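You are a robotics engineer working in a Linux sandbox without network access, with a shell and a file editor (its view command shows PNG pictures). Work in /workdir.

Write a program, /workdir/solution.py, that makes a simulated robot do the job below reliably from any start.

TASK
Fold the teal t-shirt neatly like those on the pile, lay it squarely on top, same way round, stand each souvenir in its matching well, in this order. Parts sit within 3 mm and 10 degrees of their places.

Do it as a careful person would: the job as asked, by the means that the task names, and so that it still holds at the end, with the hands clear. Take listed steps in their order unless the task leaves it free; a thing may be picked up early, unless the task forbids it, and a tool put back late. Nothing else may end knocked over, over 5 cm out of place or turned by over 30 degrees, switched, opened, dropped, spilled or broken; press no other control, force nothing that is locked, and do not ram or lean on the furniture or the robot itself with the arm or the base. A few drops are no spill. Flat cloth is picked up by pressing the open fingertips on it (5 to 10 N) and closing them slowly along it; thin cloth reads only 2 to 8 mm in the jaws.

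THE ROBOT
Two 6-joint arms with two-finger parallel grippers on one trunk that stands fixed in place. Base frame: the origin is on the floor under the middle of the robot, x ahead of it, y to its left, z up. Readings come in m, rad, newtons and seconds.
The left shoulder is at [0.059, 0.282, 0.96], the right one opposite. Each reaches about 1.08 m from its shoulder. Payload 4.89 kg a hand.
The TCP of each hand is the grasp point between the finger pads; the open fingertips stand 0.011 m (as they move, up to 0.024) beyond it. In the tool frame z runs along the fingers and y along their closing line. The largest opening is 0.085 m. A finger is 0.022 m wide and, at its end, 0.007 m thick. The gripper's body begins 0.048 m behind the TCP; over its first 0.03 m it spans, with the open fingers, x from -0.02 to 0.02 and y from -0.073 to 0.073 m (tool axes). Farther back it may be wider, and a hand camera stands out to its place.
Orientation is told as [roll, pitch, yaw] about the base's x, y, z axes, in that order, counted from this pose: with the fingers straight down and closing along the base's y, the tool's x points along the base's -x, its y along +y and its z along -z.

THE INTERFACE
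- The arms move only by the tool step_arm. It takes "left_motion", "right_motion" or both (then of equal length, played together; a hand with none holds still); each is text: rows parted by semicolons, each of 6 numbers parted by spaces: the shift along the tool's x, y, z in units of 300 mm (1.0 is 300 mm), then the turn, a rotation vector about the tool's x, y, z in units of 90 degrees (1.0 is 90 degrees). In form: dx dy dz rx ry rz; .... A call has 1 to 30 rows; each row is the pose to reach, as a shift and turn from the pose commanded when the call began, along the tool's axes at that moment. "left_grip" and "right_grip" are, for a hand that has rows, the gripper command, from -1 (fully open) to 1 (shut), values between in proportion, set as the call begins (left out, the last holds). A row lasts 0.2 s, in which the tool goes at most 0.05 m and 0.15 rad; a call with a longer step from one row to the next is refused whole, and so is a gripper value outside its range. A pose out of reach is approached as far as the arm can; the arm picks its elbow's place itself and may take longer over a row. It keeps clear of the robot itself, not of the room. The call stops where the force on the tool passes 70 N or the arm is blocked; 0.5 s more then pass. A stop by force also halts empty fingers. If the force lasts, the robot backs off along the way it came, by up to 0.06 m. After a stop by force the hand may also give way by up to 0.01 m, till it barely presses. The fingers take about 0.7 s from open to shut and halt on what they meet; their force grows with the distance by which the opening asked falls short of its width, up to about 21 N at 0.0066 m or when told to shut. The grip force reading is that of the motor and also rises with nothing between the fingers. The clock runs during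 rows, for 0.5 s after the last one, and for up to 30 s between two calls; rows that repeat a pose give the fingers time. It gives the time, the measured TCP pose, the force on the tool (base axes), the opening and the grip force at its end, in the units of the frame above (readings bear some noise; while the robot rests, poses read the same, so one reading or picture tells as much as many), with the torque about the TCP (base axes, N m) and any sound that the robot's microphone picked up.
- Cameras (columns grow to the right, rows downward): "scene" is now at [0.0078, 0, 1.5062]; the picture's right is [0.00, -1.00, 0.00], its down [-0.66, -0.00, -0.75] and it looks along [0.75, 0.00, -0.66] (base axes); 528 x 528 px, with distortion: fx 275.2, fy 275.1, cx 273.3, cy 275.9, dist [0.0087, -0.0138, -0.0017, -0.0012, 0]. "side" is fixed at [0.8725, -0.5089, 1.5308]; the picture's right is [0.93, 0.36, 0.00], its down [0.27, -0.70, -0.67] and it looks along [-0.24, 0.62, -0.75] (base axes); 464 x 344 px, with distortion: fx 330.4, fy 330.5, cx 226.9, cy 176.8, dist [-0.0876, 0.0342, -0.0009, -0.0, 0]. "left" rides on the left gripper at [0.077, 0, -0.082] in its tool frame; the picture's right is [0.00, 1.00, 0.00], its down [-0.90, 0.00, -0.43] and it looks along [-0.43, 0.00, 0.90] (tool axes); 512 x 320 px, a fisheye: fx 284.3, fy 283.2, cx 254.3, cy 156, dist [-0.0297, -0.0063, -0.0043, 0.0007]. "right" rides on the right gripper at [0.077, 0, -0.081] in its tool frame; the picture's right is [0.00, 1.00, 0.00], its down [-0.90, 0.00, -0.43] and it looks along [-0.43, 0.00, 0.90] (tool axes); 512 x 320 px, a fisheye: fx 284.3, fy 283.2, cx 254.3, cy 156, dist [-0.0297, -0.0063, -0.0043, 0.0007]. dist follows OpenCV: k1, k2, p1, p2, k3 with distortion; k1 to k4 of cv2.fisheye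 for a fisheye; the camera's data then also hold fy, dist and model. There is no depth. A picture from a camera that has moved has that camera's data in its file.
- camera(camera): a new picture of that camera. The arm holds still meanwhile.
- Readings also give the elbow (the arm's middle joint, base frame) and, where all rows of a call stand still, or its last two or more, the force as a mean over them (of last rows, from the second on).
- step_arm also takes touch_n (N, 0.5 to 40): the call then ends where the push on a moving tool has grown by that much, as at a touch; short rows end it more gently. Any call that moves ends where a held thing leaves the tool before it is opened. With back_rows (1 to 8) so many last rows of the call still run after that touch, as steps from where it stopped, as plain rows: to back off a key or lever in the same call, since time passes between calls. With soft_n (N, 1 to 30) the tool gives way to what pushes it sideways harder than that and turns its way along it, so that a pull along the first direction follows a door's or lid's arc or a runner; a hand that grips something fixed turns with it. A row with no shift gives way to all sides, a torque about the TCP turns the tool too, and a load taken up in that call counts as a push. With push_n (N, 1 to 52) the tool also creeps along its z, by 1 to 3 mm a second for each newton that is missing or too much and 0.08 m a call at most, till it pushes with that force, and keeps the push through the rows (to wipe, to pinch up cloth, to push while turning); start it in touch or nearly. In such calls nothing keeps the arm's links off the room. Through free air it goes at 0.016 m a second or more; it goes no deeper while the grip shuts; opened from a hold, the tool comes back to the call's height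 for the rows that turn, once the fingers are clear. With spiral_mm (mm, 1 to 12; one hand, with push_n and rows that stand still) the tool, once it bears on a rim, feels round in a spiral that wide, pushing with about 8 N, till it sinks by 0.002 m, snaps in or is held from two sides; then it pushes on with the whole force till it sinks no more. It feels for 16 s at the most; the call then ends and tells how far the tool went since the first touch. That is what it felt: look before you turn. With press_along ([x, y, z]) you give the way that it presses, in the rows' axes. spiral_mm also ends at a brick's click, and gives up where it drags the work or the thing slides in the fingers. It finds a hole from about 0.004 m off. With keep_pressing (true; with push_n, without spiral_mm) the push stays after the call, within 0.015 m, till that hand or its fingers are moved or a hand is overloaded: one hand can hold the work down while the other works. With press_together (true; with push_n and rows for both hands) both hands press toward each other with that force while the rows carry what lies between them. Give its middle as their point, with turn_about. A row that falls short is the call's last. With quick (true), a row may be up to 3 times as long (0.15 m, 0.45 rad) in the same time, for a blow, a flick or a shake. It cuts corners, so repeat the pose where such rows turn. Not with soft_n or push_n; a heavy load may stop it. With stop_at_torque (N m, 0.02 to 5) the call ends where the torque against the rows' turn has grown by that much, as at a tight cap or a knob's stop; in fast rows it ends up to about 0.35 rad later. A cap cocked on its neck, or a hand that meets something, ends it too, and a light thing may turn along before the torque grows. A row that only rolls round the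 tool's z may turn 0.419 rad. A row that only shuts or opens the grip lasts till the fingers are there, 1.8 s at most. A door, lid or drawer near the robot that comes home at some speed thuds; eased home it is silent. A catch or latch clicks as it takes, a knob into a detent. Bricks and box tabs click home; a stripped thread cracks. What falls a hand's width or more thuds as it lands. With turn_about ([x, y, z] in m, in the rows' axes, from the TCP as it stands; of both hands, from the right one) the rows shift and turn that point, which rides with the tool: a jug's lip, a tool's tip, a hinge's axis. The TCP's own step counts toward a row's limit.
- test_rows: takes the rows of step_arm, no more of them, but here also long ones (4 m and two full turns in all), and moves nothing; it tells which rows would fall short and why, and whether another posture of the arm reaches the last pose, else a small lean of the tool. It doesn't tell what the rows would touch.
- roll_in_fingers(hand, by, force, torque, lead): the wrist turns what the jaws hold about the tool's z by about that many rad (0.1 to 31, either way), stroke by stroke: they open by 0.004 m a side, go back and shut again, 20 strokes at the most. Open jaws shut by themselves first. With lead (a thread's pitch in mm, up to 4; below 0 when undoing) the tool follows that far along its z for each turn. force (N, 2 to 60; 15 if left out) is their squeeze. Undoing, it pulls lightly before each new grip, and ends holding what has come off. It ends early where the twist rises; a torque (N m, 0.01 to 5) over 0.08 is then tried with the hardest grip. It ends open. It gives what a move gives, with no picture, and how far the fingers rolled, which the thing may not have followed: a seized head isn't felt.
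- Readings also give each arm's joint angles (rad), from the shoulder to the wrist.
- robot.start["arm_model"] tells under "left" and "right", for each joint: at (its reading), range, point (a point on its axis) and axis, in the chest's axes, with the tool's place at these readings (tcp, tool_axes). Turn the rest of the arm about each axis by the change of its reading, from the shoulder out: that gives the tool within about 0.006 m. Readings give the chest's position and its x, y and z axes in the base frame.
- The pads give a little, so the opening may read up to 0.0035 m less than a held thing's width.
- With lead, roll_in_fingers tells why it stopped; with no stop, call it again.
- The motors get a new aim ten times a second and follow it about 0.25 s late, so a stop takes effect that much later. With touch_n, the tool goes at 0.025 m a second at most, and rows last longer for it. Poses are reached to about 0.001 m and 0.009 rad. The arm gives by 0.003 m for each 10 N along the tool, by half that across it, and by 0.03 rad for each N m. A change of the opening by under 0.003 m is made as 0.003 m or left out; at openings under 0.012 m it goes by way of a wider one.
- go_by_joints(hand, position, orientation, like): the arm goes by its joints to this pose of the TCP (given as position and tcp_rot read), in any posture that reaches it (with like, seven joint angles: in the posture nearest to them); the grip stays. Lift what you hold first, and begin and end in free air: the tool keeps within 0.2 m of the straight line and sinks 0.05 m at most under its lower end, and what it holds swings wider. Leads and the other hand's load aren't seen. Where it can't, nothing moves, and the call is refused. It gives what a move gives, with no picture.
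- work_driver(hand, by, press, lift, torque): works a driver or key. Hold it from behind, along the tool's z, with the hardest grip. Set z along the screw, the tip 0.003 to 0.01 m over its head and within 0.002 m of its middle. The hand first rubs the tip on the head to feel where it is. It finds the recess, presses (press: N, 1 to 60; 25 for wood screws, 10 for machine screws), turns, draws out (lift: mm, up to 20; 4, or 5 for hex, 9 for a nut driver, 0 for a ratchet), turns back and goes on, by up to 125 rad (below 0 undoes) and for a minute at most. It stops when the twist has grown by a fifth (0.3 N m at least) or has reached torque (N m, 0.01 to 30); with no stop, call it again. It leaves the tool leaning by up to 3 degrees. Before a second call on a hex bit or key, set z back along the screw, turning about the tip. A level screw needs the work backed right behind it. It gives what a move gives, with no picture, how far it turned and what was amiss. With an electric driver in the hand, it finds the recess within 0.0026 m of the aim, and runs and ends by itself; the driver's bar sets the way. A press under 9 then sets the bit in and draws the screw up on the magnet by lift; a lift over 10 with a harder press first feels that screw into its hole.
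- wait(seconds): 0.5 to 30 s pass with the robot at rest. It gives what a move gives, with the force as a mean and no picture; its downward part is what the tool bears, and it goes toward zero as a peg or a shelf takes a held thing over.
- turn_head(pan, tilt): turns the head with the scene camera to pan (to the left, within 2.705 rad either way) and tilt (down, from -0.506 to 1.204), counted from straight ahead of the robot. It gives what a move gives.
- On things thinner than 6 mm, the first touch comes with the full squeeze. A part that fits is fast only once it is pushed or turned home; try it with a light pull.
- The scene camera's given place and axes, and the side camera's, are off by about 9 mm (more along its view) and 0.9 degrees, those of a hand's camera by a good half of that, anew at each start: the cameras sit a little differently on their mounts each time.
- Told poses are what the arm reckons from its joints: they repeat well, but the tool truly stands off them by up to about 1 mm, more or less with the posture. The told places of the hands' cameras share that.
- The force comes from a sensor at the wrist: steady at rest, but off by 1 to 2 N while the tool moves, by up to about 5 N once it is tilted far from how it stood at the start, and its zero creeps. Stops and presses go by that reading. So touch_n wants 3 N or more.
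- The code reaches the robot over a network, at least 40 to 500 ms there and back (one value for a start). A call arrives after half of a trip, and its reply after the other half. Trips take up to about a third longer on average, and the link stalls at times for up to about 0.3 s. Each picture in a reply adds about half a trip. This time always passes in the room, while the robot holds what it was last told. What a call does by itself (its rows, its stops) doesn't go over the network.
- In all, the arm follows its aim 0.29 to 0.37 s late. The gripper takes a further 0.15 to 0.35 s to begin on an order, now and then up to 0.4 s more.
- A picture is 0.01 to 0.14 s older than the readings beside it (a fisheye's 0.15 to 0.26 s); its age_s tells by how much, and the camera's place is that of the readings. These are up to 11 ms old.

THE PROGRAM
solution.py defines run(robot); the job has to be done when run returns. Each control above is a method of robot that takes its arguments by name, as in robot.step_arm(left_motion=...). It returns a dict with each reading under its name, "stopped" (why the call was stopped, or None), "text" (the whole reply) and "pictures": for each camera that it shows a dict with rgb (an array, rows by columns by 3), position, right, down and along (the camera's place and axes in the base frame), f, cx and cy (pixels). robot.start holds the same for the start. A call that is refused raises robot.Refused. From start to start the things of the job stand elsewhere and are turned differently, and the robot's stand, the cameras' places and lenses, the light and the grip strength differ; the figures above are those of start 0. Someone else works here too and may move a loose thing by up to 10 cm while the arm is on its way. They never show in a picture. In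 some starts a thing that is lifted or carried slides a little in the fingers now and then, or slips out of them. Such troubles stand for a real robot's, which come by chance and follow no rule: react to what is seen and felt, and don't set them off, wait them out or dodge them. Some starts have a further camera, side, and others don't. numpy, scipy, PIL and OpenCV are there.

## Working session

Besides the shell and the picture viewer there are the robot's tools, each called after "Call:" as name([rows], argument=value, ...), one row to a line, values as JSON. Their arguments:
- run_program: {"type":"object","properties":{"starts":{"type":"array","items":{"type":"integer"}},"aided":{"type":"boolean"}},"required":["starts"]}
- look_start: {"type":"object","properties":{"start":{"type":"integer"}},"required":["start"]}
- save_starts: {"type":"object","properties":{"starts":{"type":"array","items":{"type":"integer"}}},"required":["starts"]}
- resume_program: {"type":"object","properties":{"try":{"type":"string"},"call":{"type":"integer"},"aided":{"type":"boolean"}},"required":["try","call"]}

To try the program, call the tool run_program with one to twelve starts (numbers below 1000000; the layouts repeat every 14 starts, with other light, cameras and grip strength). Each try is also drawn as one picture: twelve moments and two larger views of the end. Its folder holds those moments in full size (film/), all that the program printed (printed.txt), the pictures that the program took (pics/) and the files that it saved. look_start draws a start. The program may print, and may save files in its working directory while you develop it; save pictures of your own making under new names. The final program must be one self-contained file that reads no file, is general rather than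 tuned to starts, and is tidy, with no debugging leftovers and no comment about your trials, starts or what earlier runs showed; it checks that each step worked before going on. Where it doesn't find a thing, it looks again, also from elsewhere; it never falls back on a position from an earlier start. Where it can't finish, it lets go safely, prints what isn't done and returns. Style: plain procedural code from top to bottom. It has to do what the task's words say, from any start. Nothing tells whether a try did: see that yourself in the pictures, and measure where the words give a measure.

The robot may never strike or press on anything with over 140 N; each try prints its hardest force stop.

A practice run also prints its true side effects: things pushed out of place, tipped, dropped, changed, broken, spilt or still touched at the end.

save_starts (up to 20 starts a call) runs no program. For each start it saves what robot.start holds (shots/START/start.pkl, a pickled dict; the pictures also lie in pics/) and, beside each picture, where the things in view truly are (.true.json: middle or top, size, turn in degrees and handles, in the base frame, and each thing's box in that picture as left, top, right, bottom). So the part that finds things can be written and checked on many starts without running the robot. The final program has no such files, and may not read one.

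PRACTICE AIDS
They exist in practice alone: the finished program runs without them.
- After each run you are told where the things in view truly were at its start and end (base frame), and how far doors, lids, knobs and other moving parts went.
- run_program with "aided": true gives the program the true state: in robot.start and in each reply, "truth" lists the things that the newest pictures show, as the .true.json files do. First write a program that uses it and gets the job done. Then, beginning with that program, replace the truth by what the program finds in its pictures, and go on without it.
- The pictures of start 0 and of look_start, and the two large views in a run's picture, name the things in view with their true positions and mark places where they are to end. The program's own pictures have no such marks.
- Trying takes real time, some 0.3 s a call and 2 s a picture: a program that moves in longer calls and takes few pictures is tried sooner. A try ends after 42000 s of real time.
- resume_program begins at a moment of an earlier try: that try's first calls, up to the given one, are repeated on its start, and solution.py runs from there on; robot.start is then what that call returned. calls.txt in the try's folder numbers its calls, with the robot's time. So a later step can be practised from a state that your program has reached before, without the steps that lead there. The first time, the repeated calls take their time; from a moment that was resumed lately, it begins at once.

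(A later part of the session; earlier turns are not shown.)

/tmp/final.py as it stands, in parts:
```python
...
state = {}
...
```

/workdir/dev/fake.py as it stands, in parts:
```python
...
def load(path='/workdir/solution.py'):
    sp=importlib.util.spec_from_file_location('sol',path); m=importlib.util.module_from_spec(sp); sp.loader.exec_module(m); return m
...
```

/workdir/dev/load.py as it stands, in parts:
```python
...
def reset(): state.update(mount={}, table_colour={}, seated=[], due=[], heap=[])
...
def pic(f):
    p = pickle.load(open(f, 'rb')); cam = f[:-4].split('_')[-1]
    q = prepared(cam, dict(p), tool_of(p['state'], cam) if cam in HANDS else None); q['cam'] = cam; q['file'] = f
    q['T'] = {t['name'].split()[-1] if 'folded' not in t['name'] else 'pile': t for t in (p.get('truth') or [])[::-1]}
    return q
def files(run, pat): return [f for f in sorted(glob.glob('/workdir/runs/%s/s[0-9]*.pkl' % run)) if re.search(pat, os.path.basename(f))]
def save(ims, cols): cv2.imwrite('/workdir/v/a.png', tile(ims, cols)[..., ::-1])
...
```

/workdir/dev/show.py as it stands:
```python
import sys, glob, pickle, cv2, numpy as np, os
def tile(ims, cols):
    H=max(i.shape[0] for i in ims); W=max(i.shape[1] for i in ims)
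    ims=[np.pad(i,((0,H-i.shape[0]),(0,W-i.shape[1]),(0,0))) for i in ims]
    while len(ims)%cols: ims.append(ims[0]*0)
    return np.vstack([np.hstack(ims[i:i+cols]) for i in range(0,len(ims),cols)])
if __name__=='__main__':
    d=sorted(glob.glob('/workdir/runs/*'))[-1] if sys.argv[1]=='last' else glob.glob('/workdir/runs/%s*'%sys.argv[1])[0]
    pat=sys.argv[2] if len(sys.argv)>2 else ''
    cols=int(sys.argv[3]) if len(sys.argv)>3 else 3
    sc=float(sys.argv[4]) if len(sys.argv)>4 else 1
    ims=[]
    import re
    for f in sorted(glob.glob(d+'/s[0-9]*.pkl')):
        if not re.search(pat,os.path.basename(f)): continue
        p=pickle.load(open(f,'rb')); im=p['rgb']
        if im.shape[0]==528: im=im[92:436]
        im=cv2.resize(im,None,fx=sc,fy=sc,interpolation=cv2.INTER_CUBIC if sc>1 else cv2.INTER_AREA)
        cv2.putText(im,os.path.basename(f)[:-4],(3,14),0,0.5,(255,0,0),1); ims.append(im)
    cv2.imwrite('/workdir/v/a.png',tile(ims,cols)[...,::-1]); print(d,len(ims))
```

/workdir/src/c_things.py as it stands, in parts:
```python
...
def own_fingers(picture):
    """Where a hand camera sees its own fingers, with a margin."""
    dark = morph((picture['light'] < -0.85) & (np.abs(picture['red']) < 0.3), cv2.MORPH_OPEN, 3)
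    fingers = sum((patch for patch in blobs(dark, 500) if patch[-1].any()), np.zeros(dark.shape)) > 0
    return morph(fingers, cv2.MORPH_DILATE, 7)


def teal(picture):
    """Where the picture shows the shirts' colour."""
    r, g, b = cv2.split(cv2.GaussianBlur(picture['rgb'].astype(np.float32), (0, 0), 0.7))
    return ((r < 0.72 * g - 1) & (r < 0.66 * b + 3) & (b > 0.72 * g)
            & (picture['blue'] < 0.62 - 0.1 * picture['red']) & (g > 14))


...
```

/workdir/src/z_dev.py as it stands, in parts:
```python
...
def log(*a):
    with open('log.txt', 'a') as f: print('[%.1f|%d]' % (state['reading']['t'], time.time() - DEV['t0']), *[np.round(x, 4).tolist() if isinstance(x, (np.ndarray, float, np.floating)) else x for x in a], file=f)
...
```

View /workdir/v/a.png

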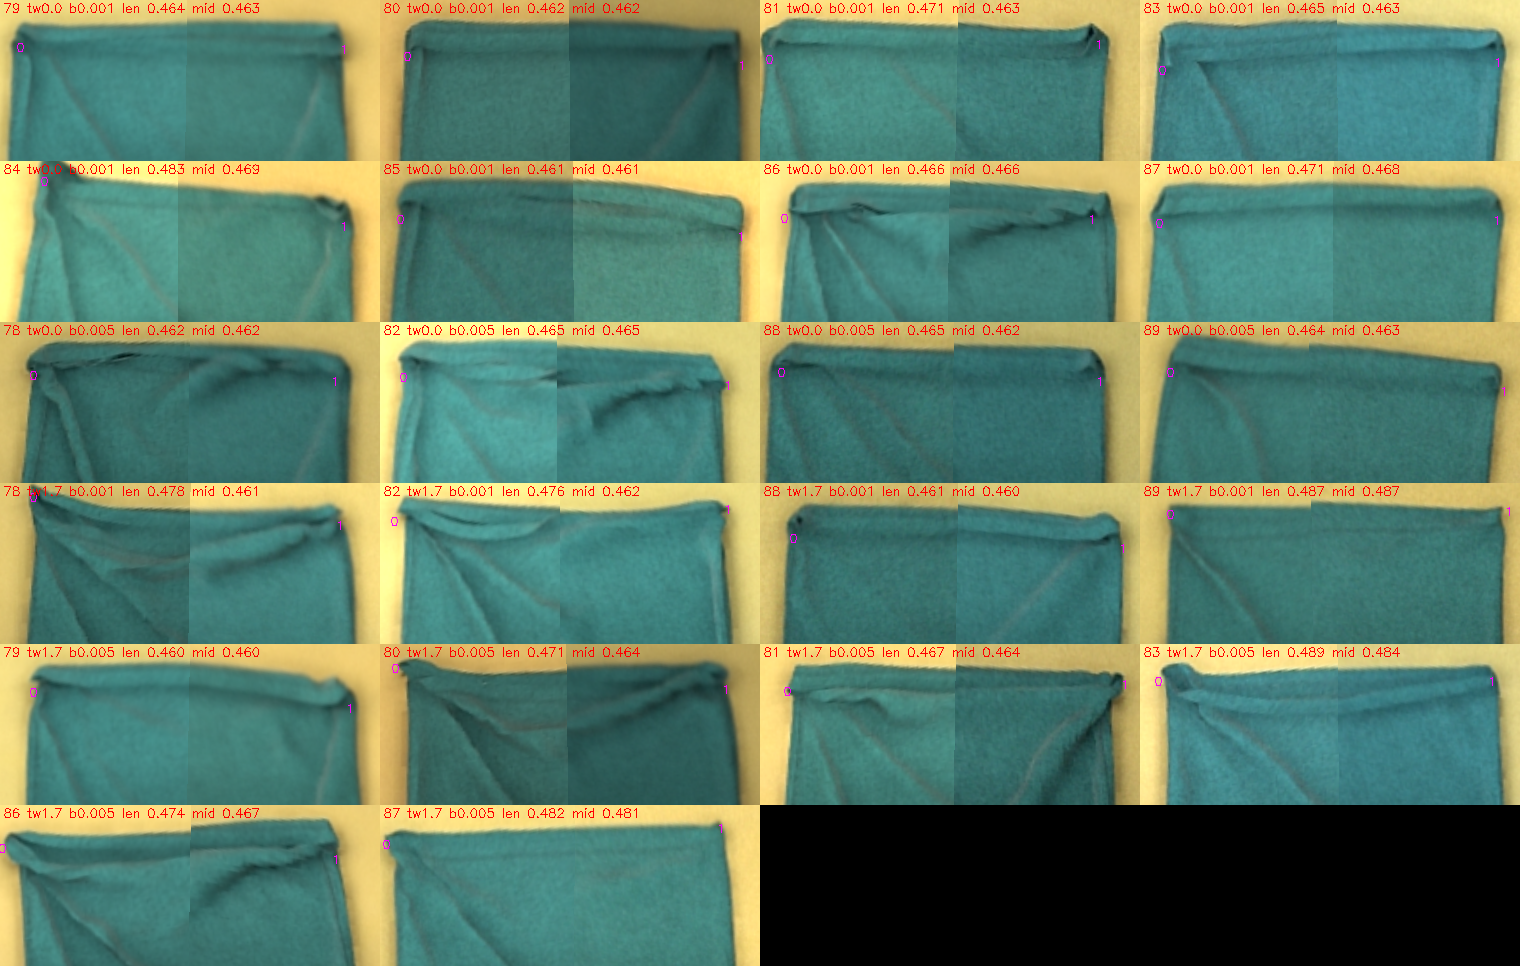

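```bash
cd /workdir && for s in 78 79 80 81 82 83 84 85 86 87 88 89; do echo "== $s"; python3 - <<E
import re
L=open('runs/034_start$s/log.txt').read().split('\n')
on=False;o=''
for l in L:
    if 'VARIANT' in l: on=True;o=l.split('VARIANT')[1][:32]
    elif on and 'hem apart' in l: o+=' apart '+l.split()[-1]
    elif on and 'taut' in l: w=l.split(); o+=' %.3f:%.1f'%(float(w[2]),float(w[3])); last=w[4:]
    elif on and ('over the edge' in l or 'TROUBLE' in l): print(o,last)
    elif on and '] laid' in l: print('     ',l.split('laid')[1][:150]); on=False
    if 'TROUBLE' in l: on=False
E
done
```

```text
== 78
 {'bite': 0.005, 'twist': 0.0, ' apart 0.3153 0.280:0.0 0.292:0.5 0.304:0.3 0.316:1.1 ['0.0032', '0.0036']
       [-1.3, -1.9, -1.1] [0.3, -1.3, 0.6] 0.0032 0.0036 [1.02, 0.1351, 0.753] [1.02, -0.1751, 0.753] [[1.015, 0.139, 0.76], [1.02, -0.172, 0.754], [0.656, 
 {'bite': 0.001, 'twist': 1.7, ' apart 0.3252 0.290:0.0 0.302:0.3 0.314:0.2 0.326:1.4 ['0.004', '0.0036']
       [-0.4, -2.2, -1.4] [1.1, 0.0, 0.1] 0.004 0.0036 [1.02, 0.1401, 0.758] [1.02, -0.1801, 0.758] [[1.013, 0.139, 0.771], [1.014, -0.175, 0.759], [0.636, 
== 79
 {'bite': 0.001, 'twist': 0.0, ' apart 0.3242 0.289:0.0 0.301:-0.2 0.313:-0.2 0.325:0.7 0.337:1.4 ['0.0043', '0.0032']
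       [-0.8, -1.1, 0.5] [0.0, 0.3, 0.9] 0.0043 0.0032 [1.017, 0.1456, 0.753] [1.017, -0.1856, 0.753] [[1.014, 0.147, 0.762], [1.012, -0.19, 0.764], [0.659,
 {'bite': 0.005, 'twist': 1.7, ' apart 0.3275 0.292:0.0 0.304:0.4 0.317:0.5 0.329:1.4 ['0.0043', '0.0043']
       [0.2, -0.9, 0.1] [0.4, 0.3, 0.9] 0.0043 0.004 [1.017, 0.1413, 0.758] [1.017, -0.1813, 0.758] [[1.019, 0.146, 0.762], [1.016, -0.186, 0.771], [0.659, 
== 80
 {'bite': 0.005, 'twist': 1.7, ' apart 0.3299 0.295:0.0 0.307:0.5 0.319:0.8 0.331:1.5 ['0.0036', '0.0019']
       [-0.3, -0.5, 0.5] [0.5, 0.0, 0.6] 0.0036 0.0019 [1.017, 0.1424, 0.758] [1.017, -0.1824, 0.758] [[1.024, 0.153, 0.76], [1.013, -0.181, 0.754], [0.652,
 {'bite': 0.001, 'twist': 0.0, ' apart 0.328 0.293:0.0 0.305:0.3 0.317:0.3 0.329:0.6 0.341:1.7 ['0.0041', '0.0024']
       [-1.1, -0.7, 0.7] [-0.1, 1.0, 0.8] 0.0036 0.0024 [1.017, 0.1475, 0.753] [1.017, -0.1875, 0.753] [[1.012, 0.15, 0.753], [1.009, -0.193, 0.764], [0.667
== 81
 {'bite': 0.001, 'twist': 0.0, ' apart 0.3323 0.297:0.0 0.309:0.5 0.321:0.2 0.333:0.6 0.345:1.4 ['0.004', '0.0025']
       [0.0, -1.5, 0.2] [0.6, 1.1, -0.3] 0.004 0.0025 [1.017, 0.1496, 0.753] [1.017, -0.1896, 0.753] [[1.006, 0.157, 0.751], [1.009, -0.193, 0.755], [0.66, 
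 {'bite': 0.005, 'twist': 1.7, ' apart 0.3282 0.293:0.0 0.305:0.4 0.317:0.8 0.329:0.6 0.341:1.8 ['0.0028', '0.0028']
       [0.7, -1.1, -0.2] [0.1, 0.9, -0.5] 0.0028 0.0028 [1.017, 0.1476, 0.758] [1.017, -0.1876, 0.758] [[1.022, 0.153, 0.76], [1.021, -0.197, 0.765], [0.652
== 82
 {'bite': 0.001, 'twist': 1.7, ' apart 0.3298 0.295:0.0 0.307:0.5 0.319:0.7 0.331:0.8 0.343:1.1 ['0.0037', '0.0023']
       [-1.6, -1.4, -0.6] [-0.2, 0.5, 1.9] 0.0037 0.0023 [1.017, 0.1484, 0.758] [1.017, -0.1884, 0.758] [[1.017, 0.153, 0.762], [1.008, -0.186, 0.755], [0.6
 {'bite': 0.005, 'twist': 0.0, ' apart 0.33 0.295:0.0 0.307:0.4 0.319:0.6 0.331:1.3 ['0.0037', '0.0023']
       [-1.6, -2.1, -0.4] [-0.1, 1.1, 0.6] 0.0037 0.0023 [1.017, 0.1425, 0.753] [1.017, -0.1825, 0.753] [[1.011, 0.147, 0.75], [1.005, -0.189, 0.754], [0.66
== 83
 {'bite': 0.005, 'twist': 1.7, ' apart 0.3359 0.301:0.0 0.313:0.5 0.325:1.1 ['0.0039', '0.0023']
       [1.1, -2.7, -0.1] [-0.6, -1.0, 0.1] 0.0035 0.0023 [1.02, 0.1394, 0.758] [1.02, -0.1794, 0.758] [[1.026, 0.152, 0.761], [1.026, -0.189, 0.756], [0.643
 {'bite': 0.001, 'twist': 0.0, ' apart 0.3388 0.304:0.0 0.316:0.6 0.328:0.3 0.340:1.1 ['0.0023', '0.0035']
       [0.5, -2.3, -0.2] [-0.8, -0.9, -0.1] 0.0023 0.0031 [1.02, 0.1469, 0.753] [1.02, -0.1869, 0.753] [[1.017, 0.149, 0.753], [1.02, -0.187, 0.753], [0.665
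== 84
 {'bite': 0.001, 'twist': 0.0, ' apart 0.3264 0.291:0.0 0.303:0.5 0.315:1.2 ['0.0036', '0.0023']
       [-1.1, -0.2, -0.2] [0.6, 0.1, -0.5] 0.0036 0.002 [1.02, 0.1347, 0.753] [1.02, -0.1747, 0.753] [[1.016, 0.138, 0.755], [1.013, -0.178, 0.759], [0.678,
 {'bite': 0.005, 'twist': 1.7, ' apart 0.3145 ['0.0036', '0.0023']
== 85
 {'bite': 0.001, 'twist': 0.0, ' apart 0.3314 0.296:0.0 0.308:0.0 0.320:0.5 0.332:0.5 0.344:1.1 ['0.0036', '0.0024']
       [-0.3, -0.7, 0.2] [0.0, 0.5, 0.6] 0.0036 0.0024 [1.057, 0.1492, 0.753] [1.057, -0.1892, 0.753] [[1.049, 0.154, 0.752], [1.044, -0.196, 0.741], [0.707
 {'bite': 0.005, 'twist': 1.7, ' apart 0.3377 ['0.0036', '0.0024']
== 86
 {'bite': 0.005, 'twist': 1.7, ' apart 0.3234 0.288:0.0 0.300:0.3 0.312:0.1 0.324:0.8 0.336:1.4 ['0.0036', '0.002']
       [-0.1, 0.3, 1.4] [0.3, 0.9, 0.4] 0.0036 0.002 [1.017, 0.1452, 0.758] [1.017, -0.1852, 0.758] [[1.026, 0.158, 0.755], [1.01, -0.181, 0.752], [0.687, -
 {'bite': 0.001, 'twist': 0.0, ' apart 0.3164 0.281:0.0 0.293:0.2 0.305:0.7 0.317:1.4 ['0.004', '0.0036']
       [0.0, 0.7, 0.0] [0.7, 0.2, 0.1] 0.004 0.0036 [1.017, 0.1357, 0.753] [1.017, -0.1757, 0.753] [[1.011, 0.14, 0.764], [1.024, -0.166, 0.746], [0.655, -0
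== 87
 {'bite': 0.005, 'twist': 1.7, ' apart 0.3344 0.299:0.0 0.311:0.4 0.323:0.3 0.335:0.7 0.347:1.6 ['0.0036', '0.0025']
       [0.5, -2.2, -0.7] [0.1, 2.5, -0.1] 0.0036 0.0025 [1.02, 0.1507, 0.758] [1.02, -0.1907, 0.758] [[1.026, 0.158, 0.759], [1.025, -0.2, 0.765], [0.651, -
 {'bite': 0.001, 'twist': 0.0, ' apart 0.3378 0.303:0.0 0.315:0.3 0.327:0.7 0.339:1.1 ['0.0028', '0.0039']
       [1.3, -1.4, -1.0] [-0.7, 1.8, -0.1] 0.0028 0.0039 [1.02, 0.1464, 0.753] [1.02, -0.1864, 0.753] [[1.016, 0.149, 0.751], [1.016, -0.188, 0.751], [0.656
== 88
 {'bite': 0.005, 'twist': 0.0, ' apart 0.3239 0.289:0.0 0.301:-0.3 0.313:0.2 0.325:0.3 0.337:1.2 ['0.0043', '0.0023']
       [-1.3, -2.5, 0.2] [0.4, 2.1, -1.1] 0.0043 0.0023 [1.017, 0.1454, 0.753] [1.017, -0.1854, 0.753] [[1.007, 0.151, 0.757], [1.007, -0.191, 0.75], [0.657
 {'bite': 0.001, 'twist': 1.7, ' apart 0.3337 0.299:0.0 0.311:0.3 0.323:0.3 0.335:0.8 0.347:2.3 ['0.0027', '0.0031']
       [-1.3, -1.9, 0.2] [0.8, 1.4, -0.8] 0.0027 0.0027 [1.017, 0.1503, 0.758] [1.017, -0.1903, 0.758] [[1.018, 0.152, 0.758], [1.018, -0.199, 0.768], [0.65
== 89
 {'bite': 0.001, 'twist': 1.7, ' apart 0.34 0.305:0.0 0.317:0.1 0.329:0.6 0.341:1.4 ['0.0028', '0.0024']
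       [-0.1, -0.7, 0.6] [-0.5, 0.5, 2.0] 0.0028 0.0024 [1.014, 0.1475, 0.758] [1.014, -0.1875, 0.758] [[1.017, 0.152, 0.761], [1.018, -0.197, 0.763], [0.63
 {'bite': 0.005, 'twist': 0.0, ' apart 0.3349 0.300:0.0 0.312:0.1 0.324:0.5 0.336:0.9 0.348:2.0 ['0.0028', '0.0028']
       [0.1, -0.8, 0.8] [-0.1, 0.9, 1.7] 0.0028 0.0028 [1.014, 0.1509, 0.753] [1.014, -0.1909, 0.753] [[1.01, 0.155, 0.753], [1.003, -0.198, 0.758], [0.647,
```

```bash
cd /workdir && cat dev/t57.py dev/t66.py; for s in 84 85; do grep -n -A32 "VARIANT" runs/034_start$s/log.txt | grep -B32 TROUBLE | cut -c1-170 | tail -34; done
```

```text
"""t57.py RUN PATTERN [FIRST LAST]: small pictures with the tool's place and the call number"""
exec(open('/workdir/dev/load.py').read())
run=sys.argv[1]; ims=[]
nums=[int(os.path.basename(f)[:3]) for f in sorted(glob.glob('/workdir/runs/%s/pics/*.json'%run)) if int(os.path.basename(f)[:3])>0 and not f.endswith('true.json')]
a,b=(int(sys.argv[3]),int(sys.argv[4])) if len(sys.argv)>3 else (0,999)
for f in files(run,sys.argv[2]):
    k=int(os.path.basename(f)[1:4])
    if not a<=k<=b: continue
    p=pickle.load(open(f,'rb')); cam=f[:-4].split('_')[-1]; im=cv2.resize(p['rgb'],None,fx=0.6,fy=0.6,interpolation=cv2.INTER_AREA)
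    cv2.putText(im,'s%d c%d %s %s'%(k,nums[k-1],cam[0],np.round(p['state'][cam+'_position'],2)),(3,12),0,0.42,(0,0,255),1); ims.append(im)
save(ims,5)
"""t66.py RUN: all two-hand looks"""
exec(open('/workdir/dev/load.py').read())
ims=[]; box=(0.5,1.14,-0.42,0.42)
for run in sys.argv[1].split(','):
    for pair in looks(run,sys.argv[2] if len(sys.argv)>2 else '.')[:20]: ims.append(drawn(load_look(pair),box,0.0028))
save(ims,5)
80-[207.8|2731] == rope
81-[207.8|2731] tips 0.47
82-[211.0|2736] corner left [0.692, 0.214, 0.0] [0.6873, 0.2127, 0.0] [0.2716, -0.9624, 0.0]
83-[211.0|2736]   nearest corner 3 [-0.0043, -0.0517, 0.751]
84-[211.0|2738] corner right [0.687, -0.256, 0.0] [0.6858, -0.2572, 0.0] [0.1658, 0.9862, 0.0]
85-[211.0|2738]   nearest corner 2 [-0.0078, 0.0062, 0.748]
86-[213.4|2795] press [8.9, 5.5] [-0.7, -0.7]
87-[216.5|2992]    off left 0.0051 0.0124 [-0.2, 0.2, 11.6]
88-[216.5|2992] closed {'left': (0.004, 11.6, 22.7), 'right': (0.004, 6.2, 22.7)}
89-[217.6|3061] lifted {'left': 0.004, 'right': 0.004}
90-[220.7|3242] taut 0.44 0.0 0.004 0.0036
91-[222.3|3324] taut 0.46 1.15 0.004 0.0036
92-[235.0|3841] hem? 0.3145 1.0641 0.0
93:[235.0|3841] VARIANT {'bite': 0.005, 'twist': 1.7, 'low': 0.018}
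94-[235.0|3841] hem apart 0.3145
95-[237.9|3843] drift left [-0.2602, 1.7779, -0.3887] 0.0069
96-[237.9|3845] corner left [0.6396, 0.1424, 0.0] [0.6372, 0.1468, 0.0] [0.772, -0.6356, 0.0]
97-[237.9|3845]   nearest corner 0 [-0.0012, -0.0048, 0.742]
98-[237.9|3847] corner right [0.6805, -0.1694, 0.0] [0.7159, -0.138, 0.0] [0.6006, 0.7996, 0.0]
99-[237.9|3847]   nearest corner 1 [-0.0229, -0.045, 0.748]
100-[240.7|3850] corner left [0.6372, 0.1468, 0.0] [0.6365, 0.1475, 0.0] [0.772, -0.6356, 0.0]
101-[240.7|3850]   nearest corner 0 [-0.0005, -0.0055, 0.742]
102-[240.7|3851] corner right [0.7159, -0.138, 0.0] [0.6833, -0.1757, 0.0] [0.6006, 0.7996, 0.0]
103-[240.7|3851]   nearest corner 1 [0.0097, -0.0073, 0.748]
104-[243.5|3855] corner left [0.6365, 0.1475, 0.0] [0.6381, 0.1459, 0.0] [0.772, -0.6356, 0.0]
105-[243.5|3855]   nearest corner 0 [-0.0021, -0.0039, 0.742]
106-[243.5|3856] corner right [0.6833, -0.1757, 0.0] [0.7177, -0.139, 0.0] [0.6006, 0.7996, 0.0]
107-[243.5|3856]   nearest corner 1 [-0.0247, -0.044, 0.748]
108-[246.2|3860] corner left [0.6381, 0.1459, 0.0] [0.6377, 0.1463, 0.0] [0.772, -0.6356, 0.0]
109-[246.2|3860]   nearest corner 0 [-0.0017, -0.0043, 0.742]
110-[246.2|3861] corner right [0.7177, -0.139, 0.0] [0.6837, -0.1753, 0.0] [0.6006, 0.7996, 0.0]
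111-[246.2|3861]   nearest corner 1 [0.0093, -0.0077, 0.748]
112-[246.2|3861] TROUBLE Traceback (most recent call last):
91-[241.9|2650] == rope
92-[241.9|2650] tips 0.4342
93-[244.9|2655] corner left [0.72, 0.212, 0.0] [0.714, 0.2093, 0.0] [0.1427, -0.9898, 0.0]
94-[244.9|2655]   nearest corner 3 [-0.002, -0.0453, 0.758]
95-[244.9|2657] corner right [0.706, -0.222, 0.0] [0.6996, -0.2192, 0.0] [0.2584, 0.966, 0.0]
96-[244.9|2657]   nearest corner 2 [0.0074, 0.0372, 0.761]
97-[247.1|2715] press [7.2, 8.0] [-0.7, -0.7]
98-[253.3|3114]    off left 0.0061 0.0054 [-0.2, 0.3, 9.5]
99-[253.3|3114]    off right 0.0056 0.0114 [2.0, -0.7, 10.7]
100-[253.3|3114] closed {'left': (0.0036, 9.5, 42.9), 'right': (0.0043, 10.7, 7.0)}
101-[254.3|3191] lifted {'left': 0.0036, 'right': 0.0041}
102-[257.3|3360] taut 0.4042 0.0 0.0031 0.0041
103-[258.7|3422] taut 0.4242 0.55 0.0031 0.0041
--
108:[272.2|3963] VARIANT {'bite': 0.005, 'twist': 1.7, 'low': 0.018}
109-[272.2|3963] hem apart 0.3377
110-[275.0|3968] corner left [0.7056, 0.1524, 0.0] [0.7056, 0.1514, 0.0] [0.6701, -0.7422, 0.0]
111-[275.0|3968]   nearest corner 0 [-0.0046, 0.0036, 0.742]
112-[275.0|3969] corner right [0.6922, -0.185, 0.0] [0.7349, -0.1621, 0.0] [0.7455, 0.6665, 0.0]
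113-[275.0|3969]   nearest corner 1 [-0.0459, -0.0179, 0.745]
114-[277.5|3973] corner left [0.7056, 0.1514, 0.0] [0.7052, 0.1518, 0.0] [0.6701, -0.7422, 0.0]
115-[277.5|3973]   nearest corner 0 [-0.0042, 0.0032, 0.742]
116-[277.5|3975] corner right [0.7349, -0.1621, 0.0] [0.6929, -0.1831, 0.0] [0.7455, 0.6665, 0.0]
117-[277.5|3975]   nearest corner 1 [-0.0039, 0.0031, 0.745]
118-[280.0|3978] corner left [0.7052, 0.1518, 0.0] [0.7048, 0.1522, 0.0] [0.6701, -0.7422, 0.0]
119-[280.0|3978]   nearest corner 0 [-0.0038, 0.0028, 0.742]
120-[280.0|3980] corner right [0.6929, -0.1831, 0.0] [0.7347, -0.1615, 0.0] [0.7455, 0.6665, 0.0]
121-[280.0|3980]   nearest corner 1 [-0.0457, -0.0185, 0.745]
122-[282.6|3984] corner left [0.7048, 0.1522, 0.0] [0.7041, 0.1529, 0.0] [0.6701, -0.7422, 0.0]
123-[282.6|3984]   nearest corner 0 [-0.0031, 0.0021, 0.742]
124-[282.6|3985] corner right [0.7347, -0.1615, 0.0] [0.6924, -0.184, 0.0] [0.7455, 0.6665, 0.0]
125-[282.6|3985]   nearest corner 1 [-0.0034, 0.004, 0.745]
126-[282.6|3985] TROUBLE Traceback (most recent call last):
```

```bash
cd /workdir && cat > dev/t71.py <<'E'
exec(open('/workdir/dev/load.py').read())
ims=[]
for run in ('034_start84','034_start85'):
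    fs=files(run,'hem_right')[1:5]
    for f in fs[:2]:
        state['mount']=pickle.load(open(f,'rb'))['mount']; p=pic(f)
        im=p['rgb'].astype(np.uint8).copy(); ims.append(im)
        bare = (np.abs(p['red']) < 0.15) & (np.abs(p['blue']) < 0.25) & (p['light'] > -1.0)
        m=np.zeros_like(im); m[teal(p)>0]=(0,200,200); m[bare]=(200,200,0); m[own_fingers(p)]+=np.array((40,0,0),np.uint8); ims.append(m)
save(ims,4)
E
python3 dev/t71.py; sed -n 1,172p src/b_vision.py
```

```text
# ---------------------------------------------------------------- cameras

def photo(hand):
    """A new picture from a hand's camera."""
    picture = dict(call('camera', camera=hand)['pictures'][hand])
    keep(hand, picture)  #D
    if hand not in HANDS: return picture  #D
    return prepared(hand, picture, measured(hand))


def prepared(hand, picture, tool):
    """Correct the camera's place, and add the channels red, blue and light: log colours relative to the table's."""
    picture['axes'] = np.c_[picture['right'], picture['down'], picture['along']]
    picture['tool'] = tool
    if hand in state['mount']:
        picture = remounted(picture, state['mount'][hand])
    logs = np.log(cv2.GaussianBlur(picture['rgb'].astype(np.float32), (0, 0), 0.8) + 6)
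    red, blue, light = logs[..., 0] - logs[..., 1], logs[..., 2] - logs[..., 1], logs[..., 1]
    table = (blue < -0.3) & (blue > -0.85) & (red > -0.05) & (red < 0.3) & (light > 4.2)
    if table.sum() > 3000 or hand not in state['table_colour']:
        state['table_colour'][hand] = [np.median(channel[table]) for channel in (red, blue, light)]
    picture['red'], picture['blue'], picture['light'] = (
        channel - base for channel, base in zip((red, blue, light), state['table_colour'][hand]))
    return picture


def remounted(picture, error):
    """The picture's data with the camera shifted and turned on its hand."""
    tool = picture['tool'][1]
    return dict(picture, position=picture['position'] + tool @ error[:3], axes=spin(tool @ error[3:]) @ picture['axes'])


def fisheye(picture, angle):
    """The factor by which the lens stretches an angle off its axis."""
    return np.polyval([*picture['dist'][::-1], 1], angle * angle)


def project(picture, points):
    """Pixels of points."""
    x, y, z = np.moveaxis((np.asarray(points, float) - picture['position']) @ picture['axes'], -1, 0)
    r = np.maximum(np.hypot(x, y), 1e-9)
    angle = np.minimum(np.arctan2(r, z), 1.5)
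    scale = angle * fisheye(picture, angle) / r
    return np.stack([picture['f'] * (x * scale) + picture['cx'], picture['fy'] * (y * scale) + picture['cy']], -1)


def rays(picture, pixels):
    """Directions of view of pixels."""
    pixels = np.asarray(pixels, float).reshape(-1, 2)
    flat = (pixels - [picture['cx'], picture['cy']]) / [picture['f'], picture['fy']]
    angle = r = np.maximum(np.linalg.norm(flat, axis=1), 1e-9)
    for _ in range(8):
        angle = r / fisheye(picture, angle)
    return np.c_[flat * (np.sin(angle) / r)[:, None], np.cos(angle)] @ picture['axes'].T


def on_level(picture, pixels, z):
    """Where the pixels' rays meet the level plane at the height z."""
    d = rays(picture, pixels)
    return picture['position'] + d * ((z - picture['position'][2]) / np.minimum(d[:, 2], -1e-3))[:, None]


def sample(image, pixels, outside=0.0):
    """Image values at an array of pixel places."""
    flat = pixels.reshape(-1, pixels.shape[-2], 2).astype(np.float32)
    values = cv2.remap(image.astype(np.float32), flat, None, cv2.INTER_LINEAR, borderValue=outside)
    return values.reshape(pixels.shape[:-1])


def square_round(p, half):
    """The box (x0, x1, y0, y1) round a place."""
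    return p[0] - half, p[0] + half, p[1] - half, p[1] + half


def blobs(mask, least):
    """The connected patches of a mask, largest first."""
    count, labels, stats, _ = cv2.connectedComponentsWithStats(mask.astype(np.uint8), connectivity=4)
    order = sorted(range(1, count), key=lambda i: -stats[i, 4])
    return [labels == i for i in order if stats[i, 4] >= least]


def morph(mask, operation, size):
    kernel = cv2.getStructuringElement(cv2.MORPH_ELLIPSE, (size, size))
    return cv2.morphologyEx(mask.astype(np.uint8), operation, kernel) > 0


def at_border(mask):
    return mask[[0, -1]].any() or mask[:, [0, -1]].any()


def pixels_of(mask):
    return np.argwhere(mask)[:, ::-1].astype(float)


def solve(misses, start, guess, spread, tolerance, rounds=4):
    """Robust least squares: parameters near `guess` (by `spread`) that make the misses small."""
    values = np.array(start, float)
    for _ in range(rounds):
        miss = misses(values)
        slopes = np.stack([(misses(values + step) - miss) * 100 for step in np.diag(spread) / 100], axis=1)
        weighted = slopes.T / (1 + (miss / tolerance) ** 2)
        values -= spread * np.linalg.solve(weighted @ slopes + np.eye(len(values)),
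                                           weighted @ miss + (values - guess) / spread)
    return values


def normals_of(points, onward):
    """Unit normals in the picture, to the left of the way from `points` to `onward`."""
    along = (onward - points) / np.linalg.norm(onward - points, axis=1)[:, None]
    return along[:, ::-1] * [1, -1]


def edge_fit(image, outline, start, guess, spread, reaches, least):
    """Move an outline onto the image's edges.

    outline(values) gives pixels on the edges and pixels a little onward, with the light side to the left.
    Returns the values and, for each point of the outline, whether it lies on an edge.
    """
    values = start
    for reach in reaches:
        points, onward = outline(values)
        normals = normals_of(points, onward)
        steps = np.arange(-reach - 1, reach + 1.01, 0.25)
        profile = sample(image, points[:, None] + normals[:, None] * steps[:, None], np.nan)
        slope, steps = np.nan_to_num(profile[:, 8:] - profile[:, :-8]), steps[4:-4]
        weight = np.maximum(slope - 0.6 * slope.max(axis=1, keepdims=True), 0)
        weight *= np.abs(steps - steps[slope.argmax(axis=1), None]) < 2.5
        edges = points + normals * (weight @ steps / np.maximum(weight.sum(axis=1), 1e-9))[:, None]
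        seen = slope.max(axis=1) > least

        def misses(trial):
            return ((outline(trial)[0] - edges) * normals).sum(axis=1) * seen

        values = solve(misses, values, guess, spread, 0.4 * reach)
    return values, seen & (np.abs(misses(values)) < 1.2)


def finger_edges(gap):
    """Points on the fingertips' outline as the hand camera sees it, and points a little onward, in tool axes."""
    tip, x0, x1, points, onward = tip_depth(gap) + 0.0012, 0.0081, -0.0119, [], []
    for s in (-1, 1):
        inner, outer = s * (gap / 2 + 0.0003), s * (gap / 2 + 0.008)
        edges = [((x1, inner, tip - 0.028), (x1, inner, tip - 0.005), 8),
                 ((x1 + 0.003, inner, tip), (x0 - 0.003, inner, tip), 8),
                 ((x0, inner + s * 0.0015, tip), (x0, outer - s * 0.0015, tip), 12),
                 ((x0, outer, tip - 0.002), (x0, outer, tip - 0.008), 4)]
        for a, b, count in edges:
            points.append(np.linspace(a, b, count))
            onward.append(points[-1] + s * unit(np.subtract(b, a)) * 0.001)
    return np.vstack(points), np.vstack(onward)


def mount_error(picture, gap):
    """How the hand camera sits off its told place, from where it sees its own fingertips."""
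    p, axes = picture['tool']
    points, onward = (p + local @ axes.T for local in finger_edges(gap))
    image = cv2.GaussianBlur(picture['rgb'][..., 0].astype(np.float32), (0, 0), 0.6)

    def outline(error):
        moved = remounted(picture, error)
        return project(moved, points), project(moved, onward)

    guess, spread = np.zeros(6), vec(0.004, 0.004, 0.004, 0.004, 0.004, 0.004)
    told, side = outline(guess)[0], 2 * normals_of(*outline(guess))
    shifts = np.mgrid[-40:41, -32:33].reshape(2, -1).T[:, None]
    contrast = np.minimum(sample(image, told + side + shifts) - sample(image, told - side + shifts), 70)
    best = contrast.reshape(len(shifts), 2, -1).sum(axis=2).argmax(axis=0)
    found = told + np.repeat(shifts[best, 0], len(told) // 2, axis=0)
    start = solve(lambda error: (outline(error)[0] - found).ravel() / 4, guess, guess, spread, 50)
    return edge_fit(image, outline, start, guess, spread, (5, 3, 2), 15)
```

View /workdir/v/a.png

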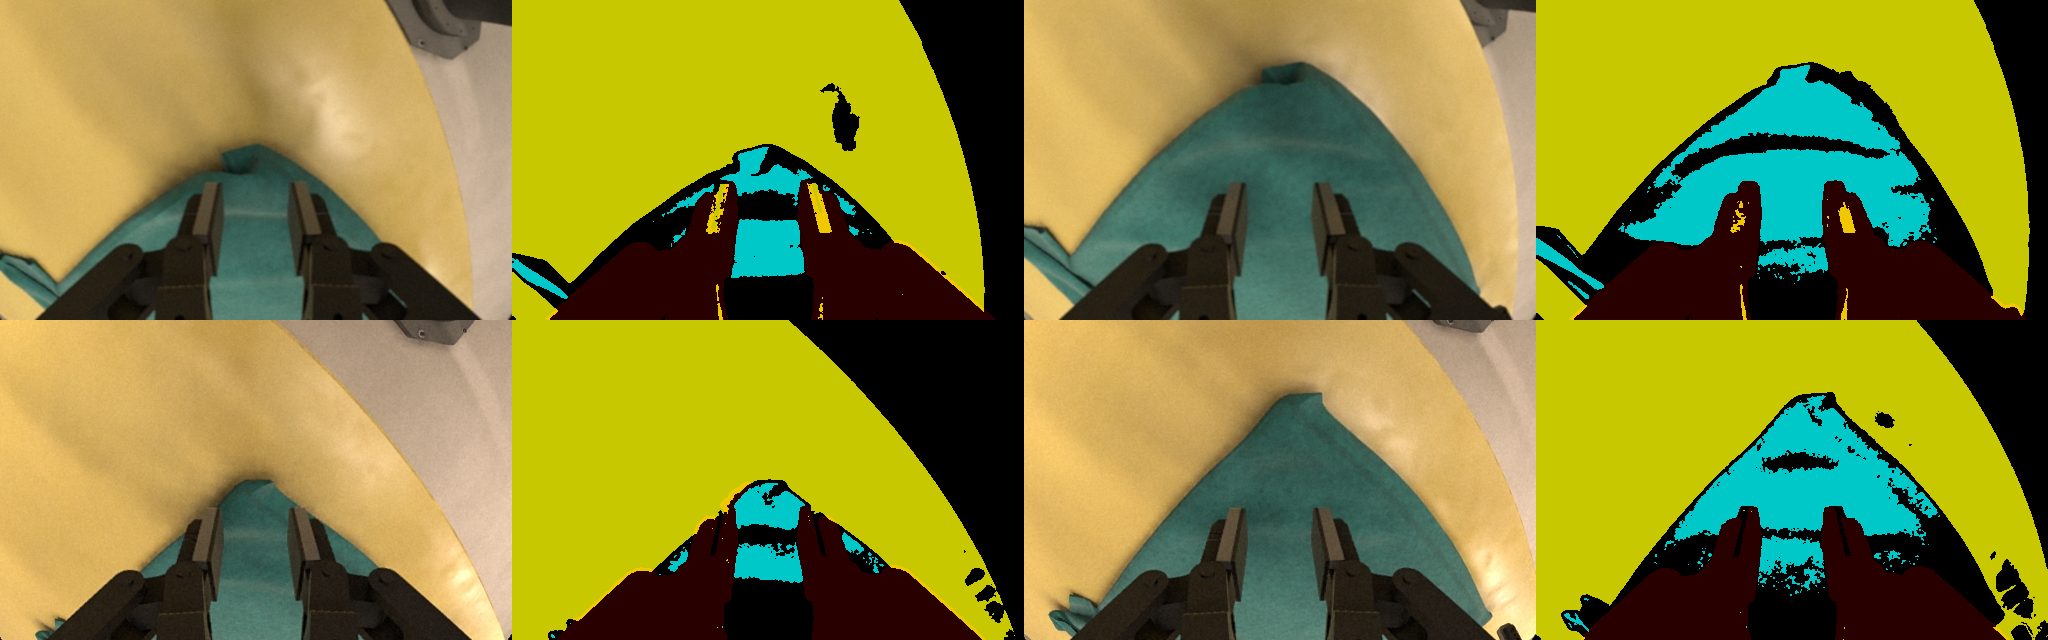

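```bash
cd /workdir && grep -n -A14 "^def teal\|^def own_fingers\|^def top_view" src/*.py | cut -d- -f3- | cut -c1-140; grep -n "teal(" src/*.py; cat > dev/t72.py <<'E'
exec(open('/workdir/dev/load.py').read())
import matplotlib; matplotlib.use('Agg'); import matplotlib.pyplot as plt
fig,ax=plt.subplots(3,4,figsize=(16,11))
for a,s in zip(ax.ravel(),range(78,90)):
    R=[];B=[]
    for f in files('034_start%d'%s,'(hem|spread|rope)_(right|left)')[::2]:
        st=pickle.load(open(f,'rb')); reset(); state['mount']=st['mount']; p=pic(f)
        if p['position'][2]>1.0: continue
        m=~own_fingers(p)&(p['light']>-2.0)
        R.append(p['red'][m][::7]);B.append(p['blue'][m][::7])
    h,xe,ye=np.histogram2d(np.concatenate(R),np.concatenate(B),100,[[-1.6,0.5],[-0.4,1.2]])
    a.imshow(np.log1p(h.T),origin='lower',extent=(-1.6,0.5,-0.4,1.2)); a.set_title(str(s)); a.grid(alpha=0.3)
plt.tight_layout(); plt.savefig('/workdir/v/a.png',dpi=80)
E
python3 dev/t72.py
```

```text
src/c_things.py:54:def top_view(picture, image, box, step, z):
    """An image as it lies on the level plane z, and the places of the cells. box is (x0, x1, y0, y1)."""
    xs, ys = np.arange(box[0], box[1], step), np.arange(box[2], box[3], step)
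    places = np.stack(np.broadcast_arrays(xs[:, None], ys[None], z), -1)
    return sample(image, project(picture, places)), places


def fit_stand(picture, guess):
    """The stand's (x, y, yaw) near a guess, by the rims of its empty wells, and the names of the wells that fit."""
    def rims(names):
        points = well_rims(names)
        return lambda where: [project(picture, placed(p, where, STAND_TOP)) for p in points]

    names = [name for name in SOUVENIRS if name not in state['seated']]
    outline, points = rims(names), well_rims(names)[0]

src/c_things.py:97:def own_fingers(picture):
    """Where a hand camera sees its own fingers, with a margin."""
    dark = morph((picture['light'] < -0.85) & (np.abs(picture['red']) < 0.3), cv2.MORPH_OPEN, 3)
    fingers = sum((patch for patch in blobs(dark, 500) if patch[-1].any()), np.zeros(dark.shape)) > 0
    return morph(fingers, cv2.MORPH_DILATE, 7)


src/c_things.py:104:def teal(picture):
    """Where the picture shows the shirts' colour."""
    r, g, b = cv2.split(cv2.GaussianBlur(picture['rgb'].astype(np.float32), (0, 0), 0.7))
    return ((r < 0.72 * g - 1) & (r < 0.66 * b + 3) & (b > 0.72 * g)
            & (picture['blue'] < 0.62 - 0.1 * picture['red']) & (g > 14))


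def masks_of(picture, name):
    """Where the picture shows a souvenir's colour; for the white pawn at several levels, to part it from glare."""
    red, blue, light = picture['red'], picture['blue'], picture['light']
    purple = (blue > 0.3) & (red > 0.03) & (red < 0.12 + 0.4 * blue)
    yellow = (blue < -0.2) & (red > 0.0) & (red < 0.2 - 0.15 * blue)
    if name == 'cube':
        return [yellow]
    if name == 'tower':
src/c_things.py:104:def teal(picture):
src/c_things.py:159:    cloth = teal(picture)
src/e_pile.py:12:    cloth, top = teal(picture), state['top']
src/f_cloth.py:13:        view, places = top_view(picture, teal(picture) - 1.0 * bare, box, 0.002, z)Traceback (most recent call last):
  File "/workdir/dev/t72.py", line 2, in <module>
    import matplotlib; matplotlib.use('Agg'); import matplotlib.pyplot as plt
    ^^^^^^^^^^^^^^^^^
ModuleNotFoundError: No module named 'matplotlib'
```

```bash
cd /workdir && cat > dev/t72.py <<'E'
exec(open('/workdir/dev/load.py').read())
ims=[]
for s in range(78,90):
    R=[];B=[];T=[]
    for f in files('034_start%d'%s,'(hem|spread|rope)_(right|left)')[::2]:
        st=pickle.load(open(f,'rb')); reset(); state['mount']=st['mount']; p=pic(f)
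        if p['position'][2]>1.0: continue
        m=~own_fingers(p)&(p['light']>-2.0)
        R.append(p['red'][m][::7]);B.append(p['blue'][m][::7]);T.append(teal(p)[m][::7])
    R,B,T=map(np.concatenate,(R,B,T))
    rng=[[-1.6,0.5],[-0.4,1.2]]
    h=[np.log1p(np.histogram2d(R[k],B[k],(210,160),rng)[0]).T[::-1]*36 for k in (T,~T)]
    im=np.clip(np.stack([h[1],h[0],h[0]],-1),0,255).astype(np.uint8); im=cv2.resize(im,None,fx=2,fy=2,interpolation=0)
    for r in np.arange(-1.6,0.5,0.2): cv2.line(im,(int((r+1.6)*200+.5),0),(int((r+1.6)*200+.5),320),(255,255,255) if abs(r)<.01 else (70,70,70),1)
    for b in np.arange(-0.4,1.2,0.2): cv2.line(im,(0,int((1.2-b)*200+.5)),(420,int((1.2-b)*200+.5)),(255,255,255) if abs(b)<.01 else (70,70,70),1)
    cv2.putText(im,str(s)+' '+str(np.round(state['table_colour'][p['cam']],2)),(3,14),0,0.5,(255,255,0),1); ims.append(im)
save(ims,4)
E
python3 dev/t72.py
```

```text
(no output)
```

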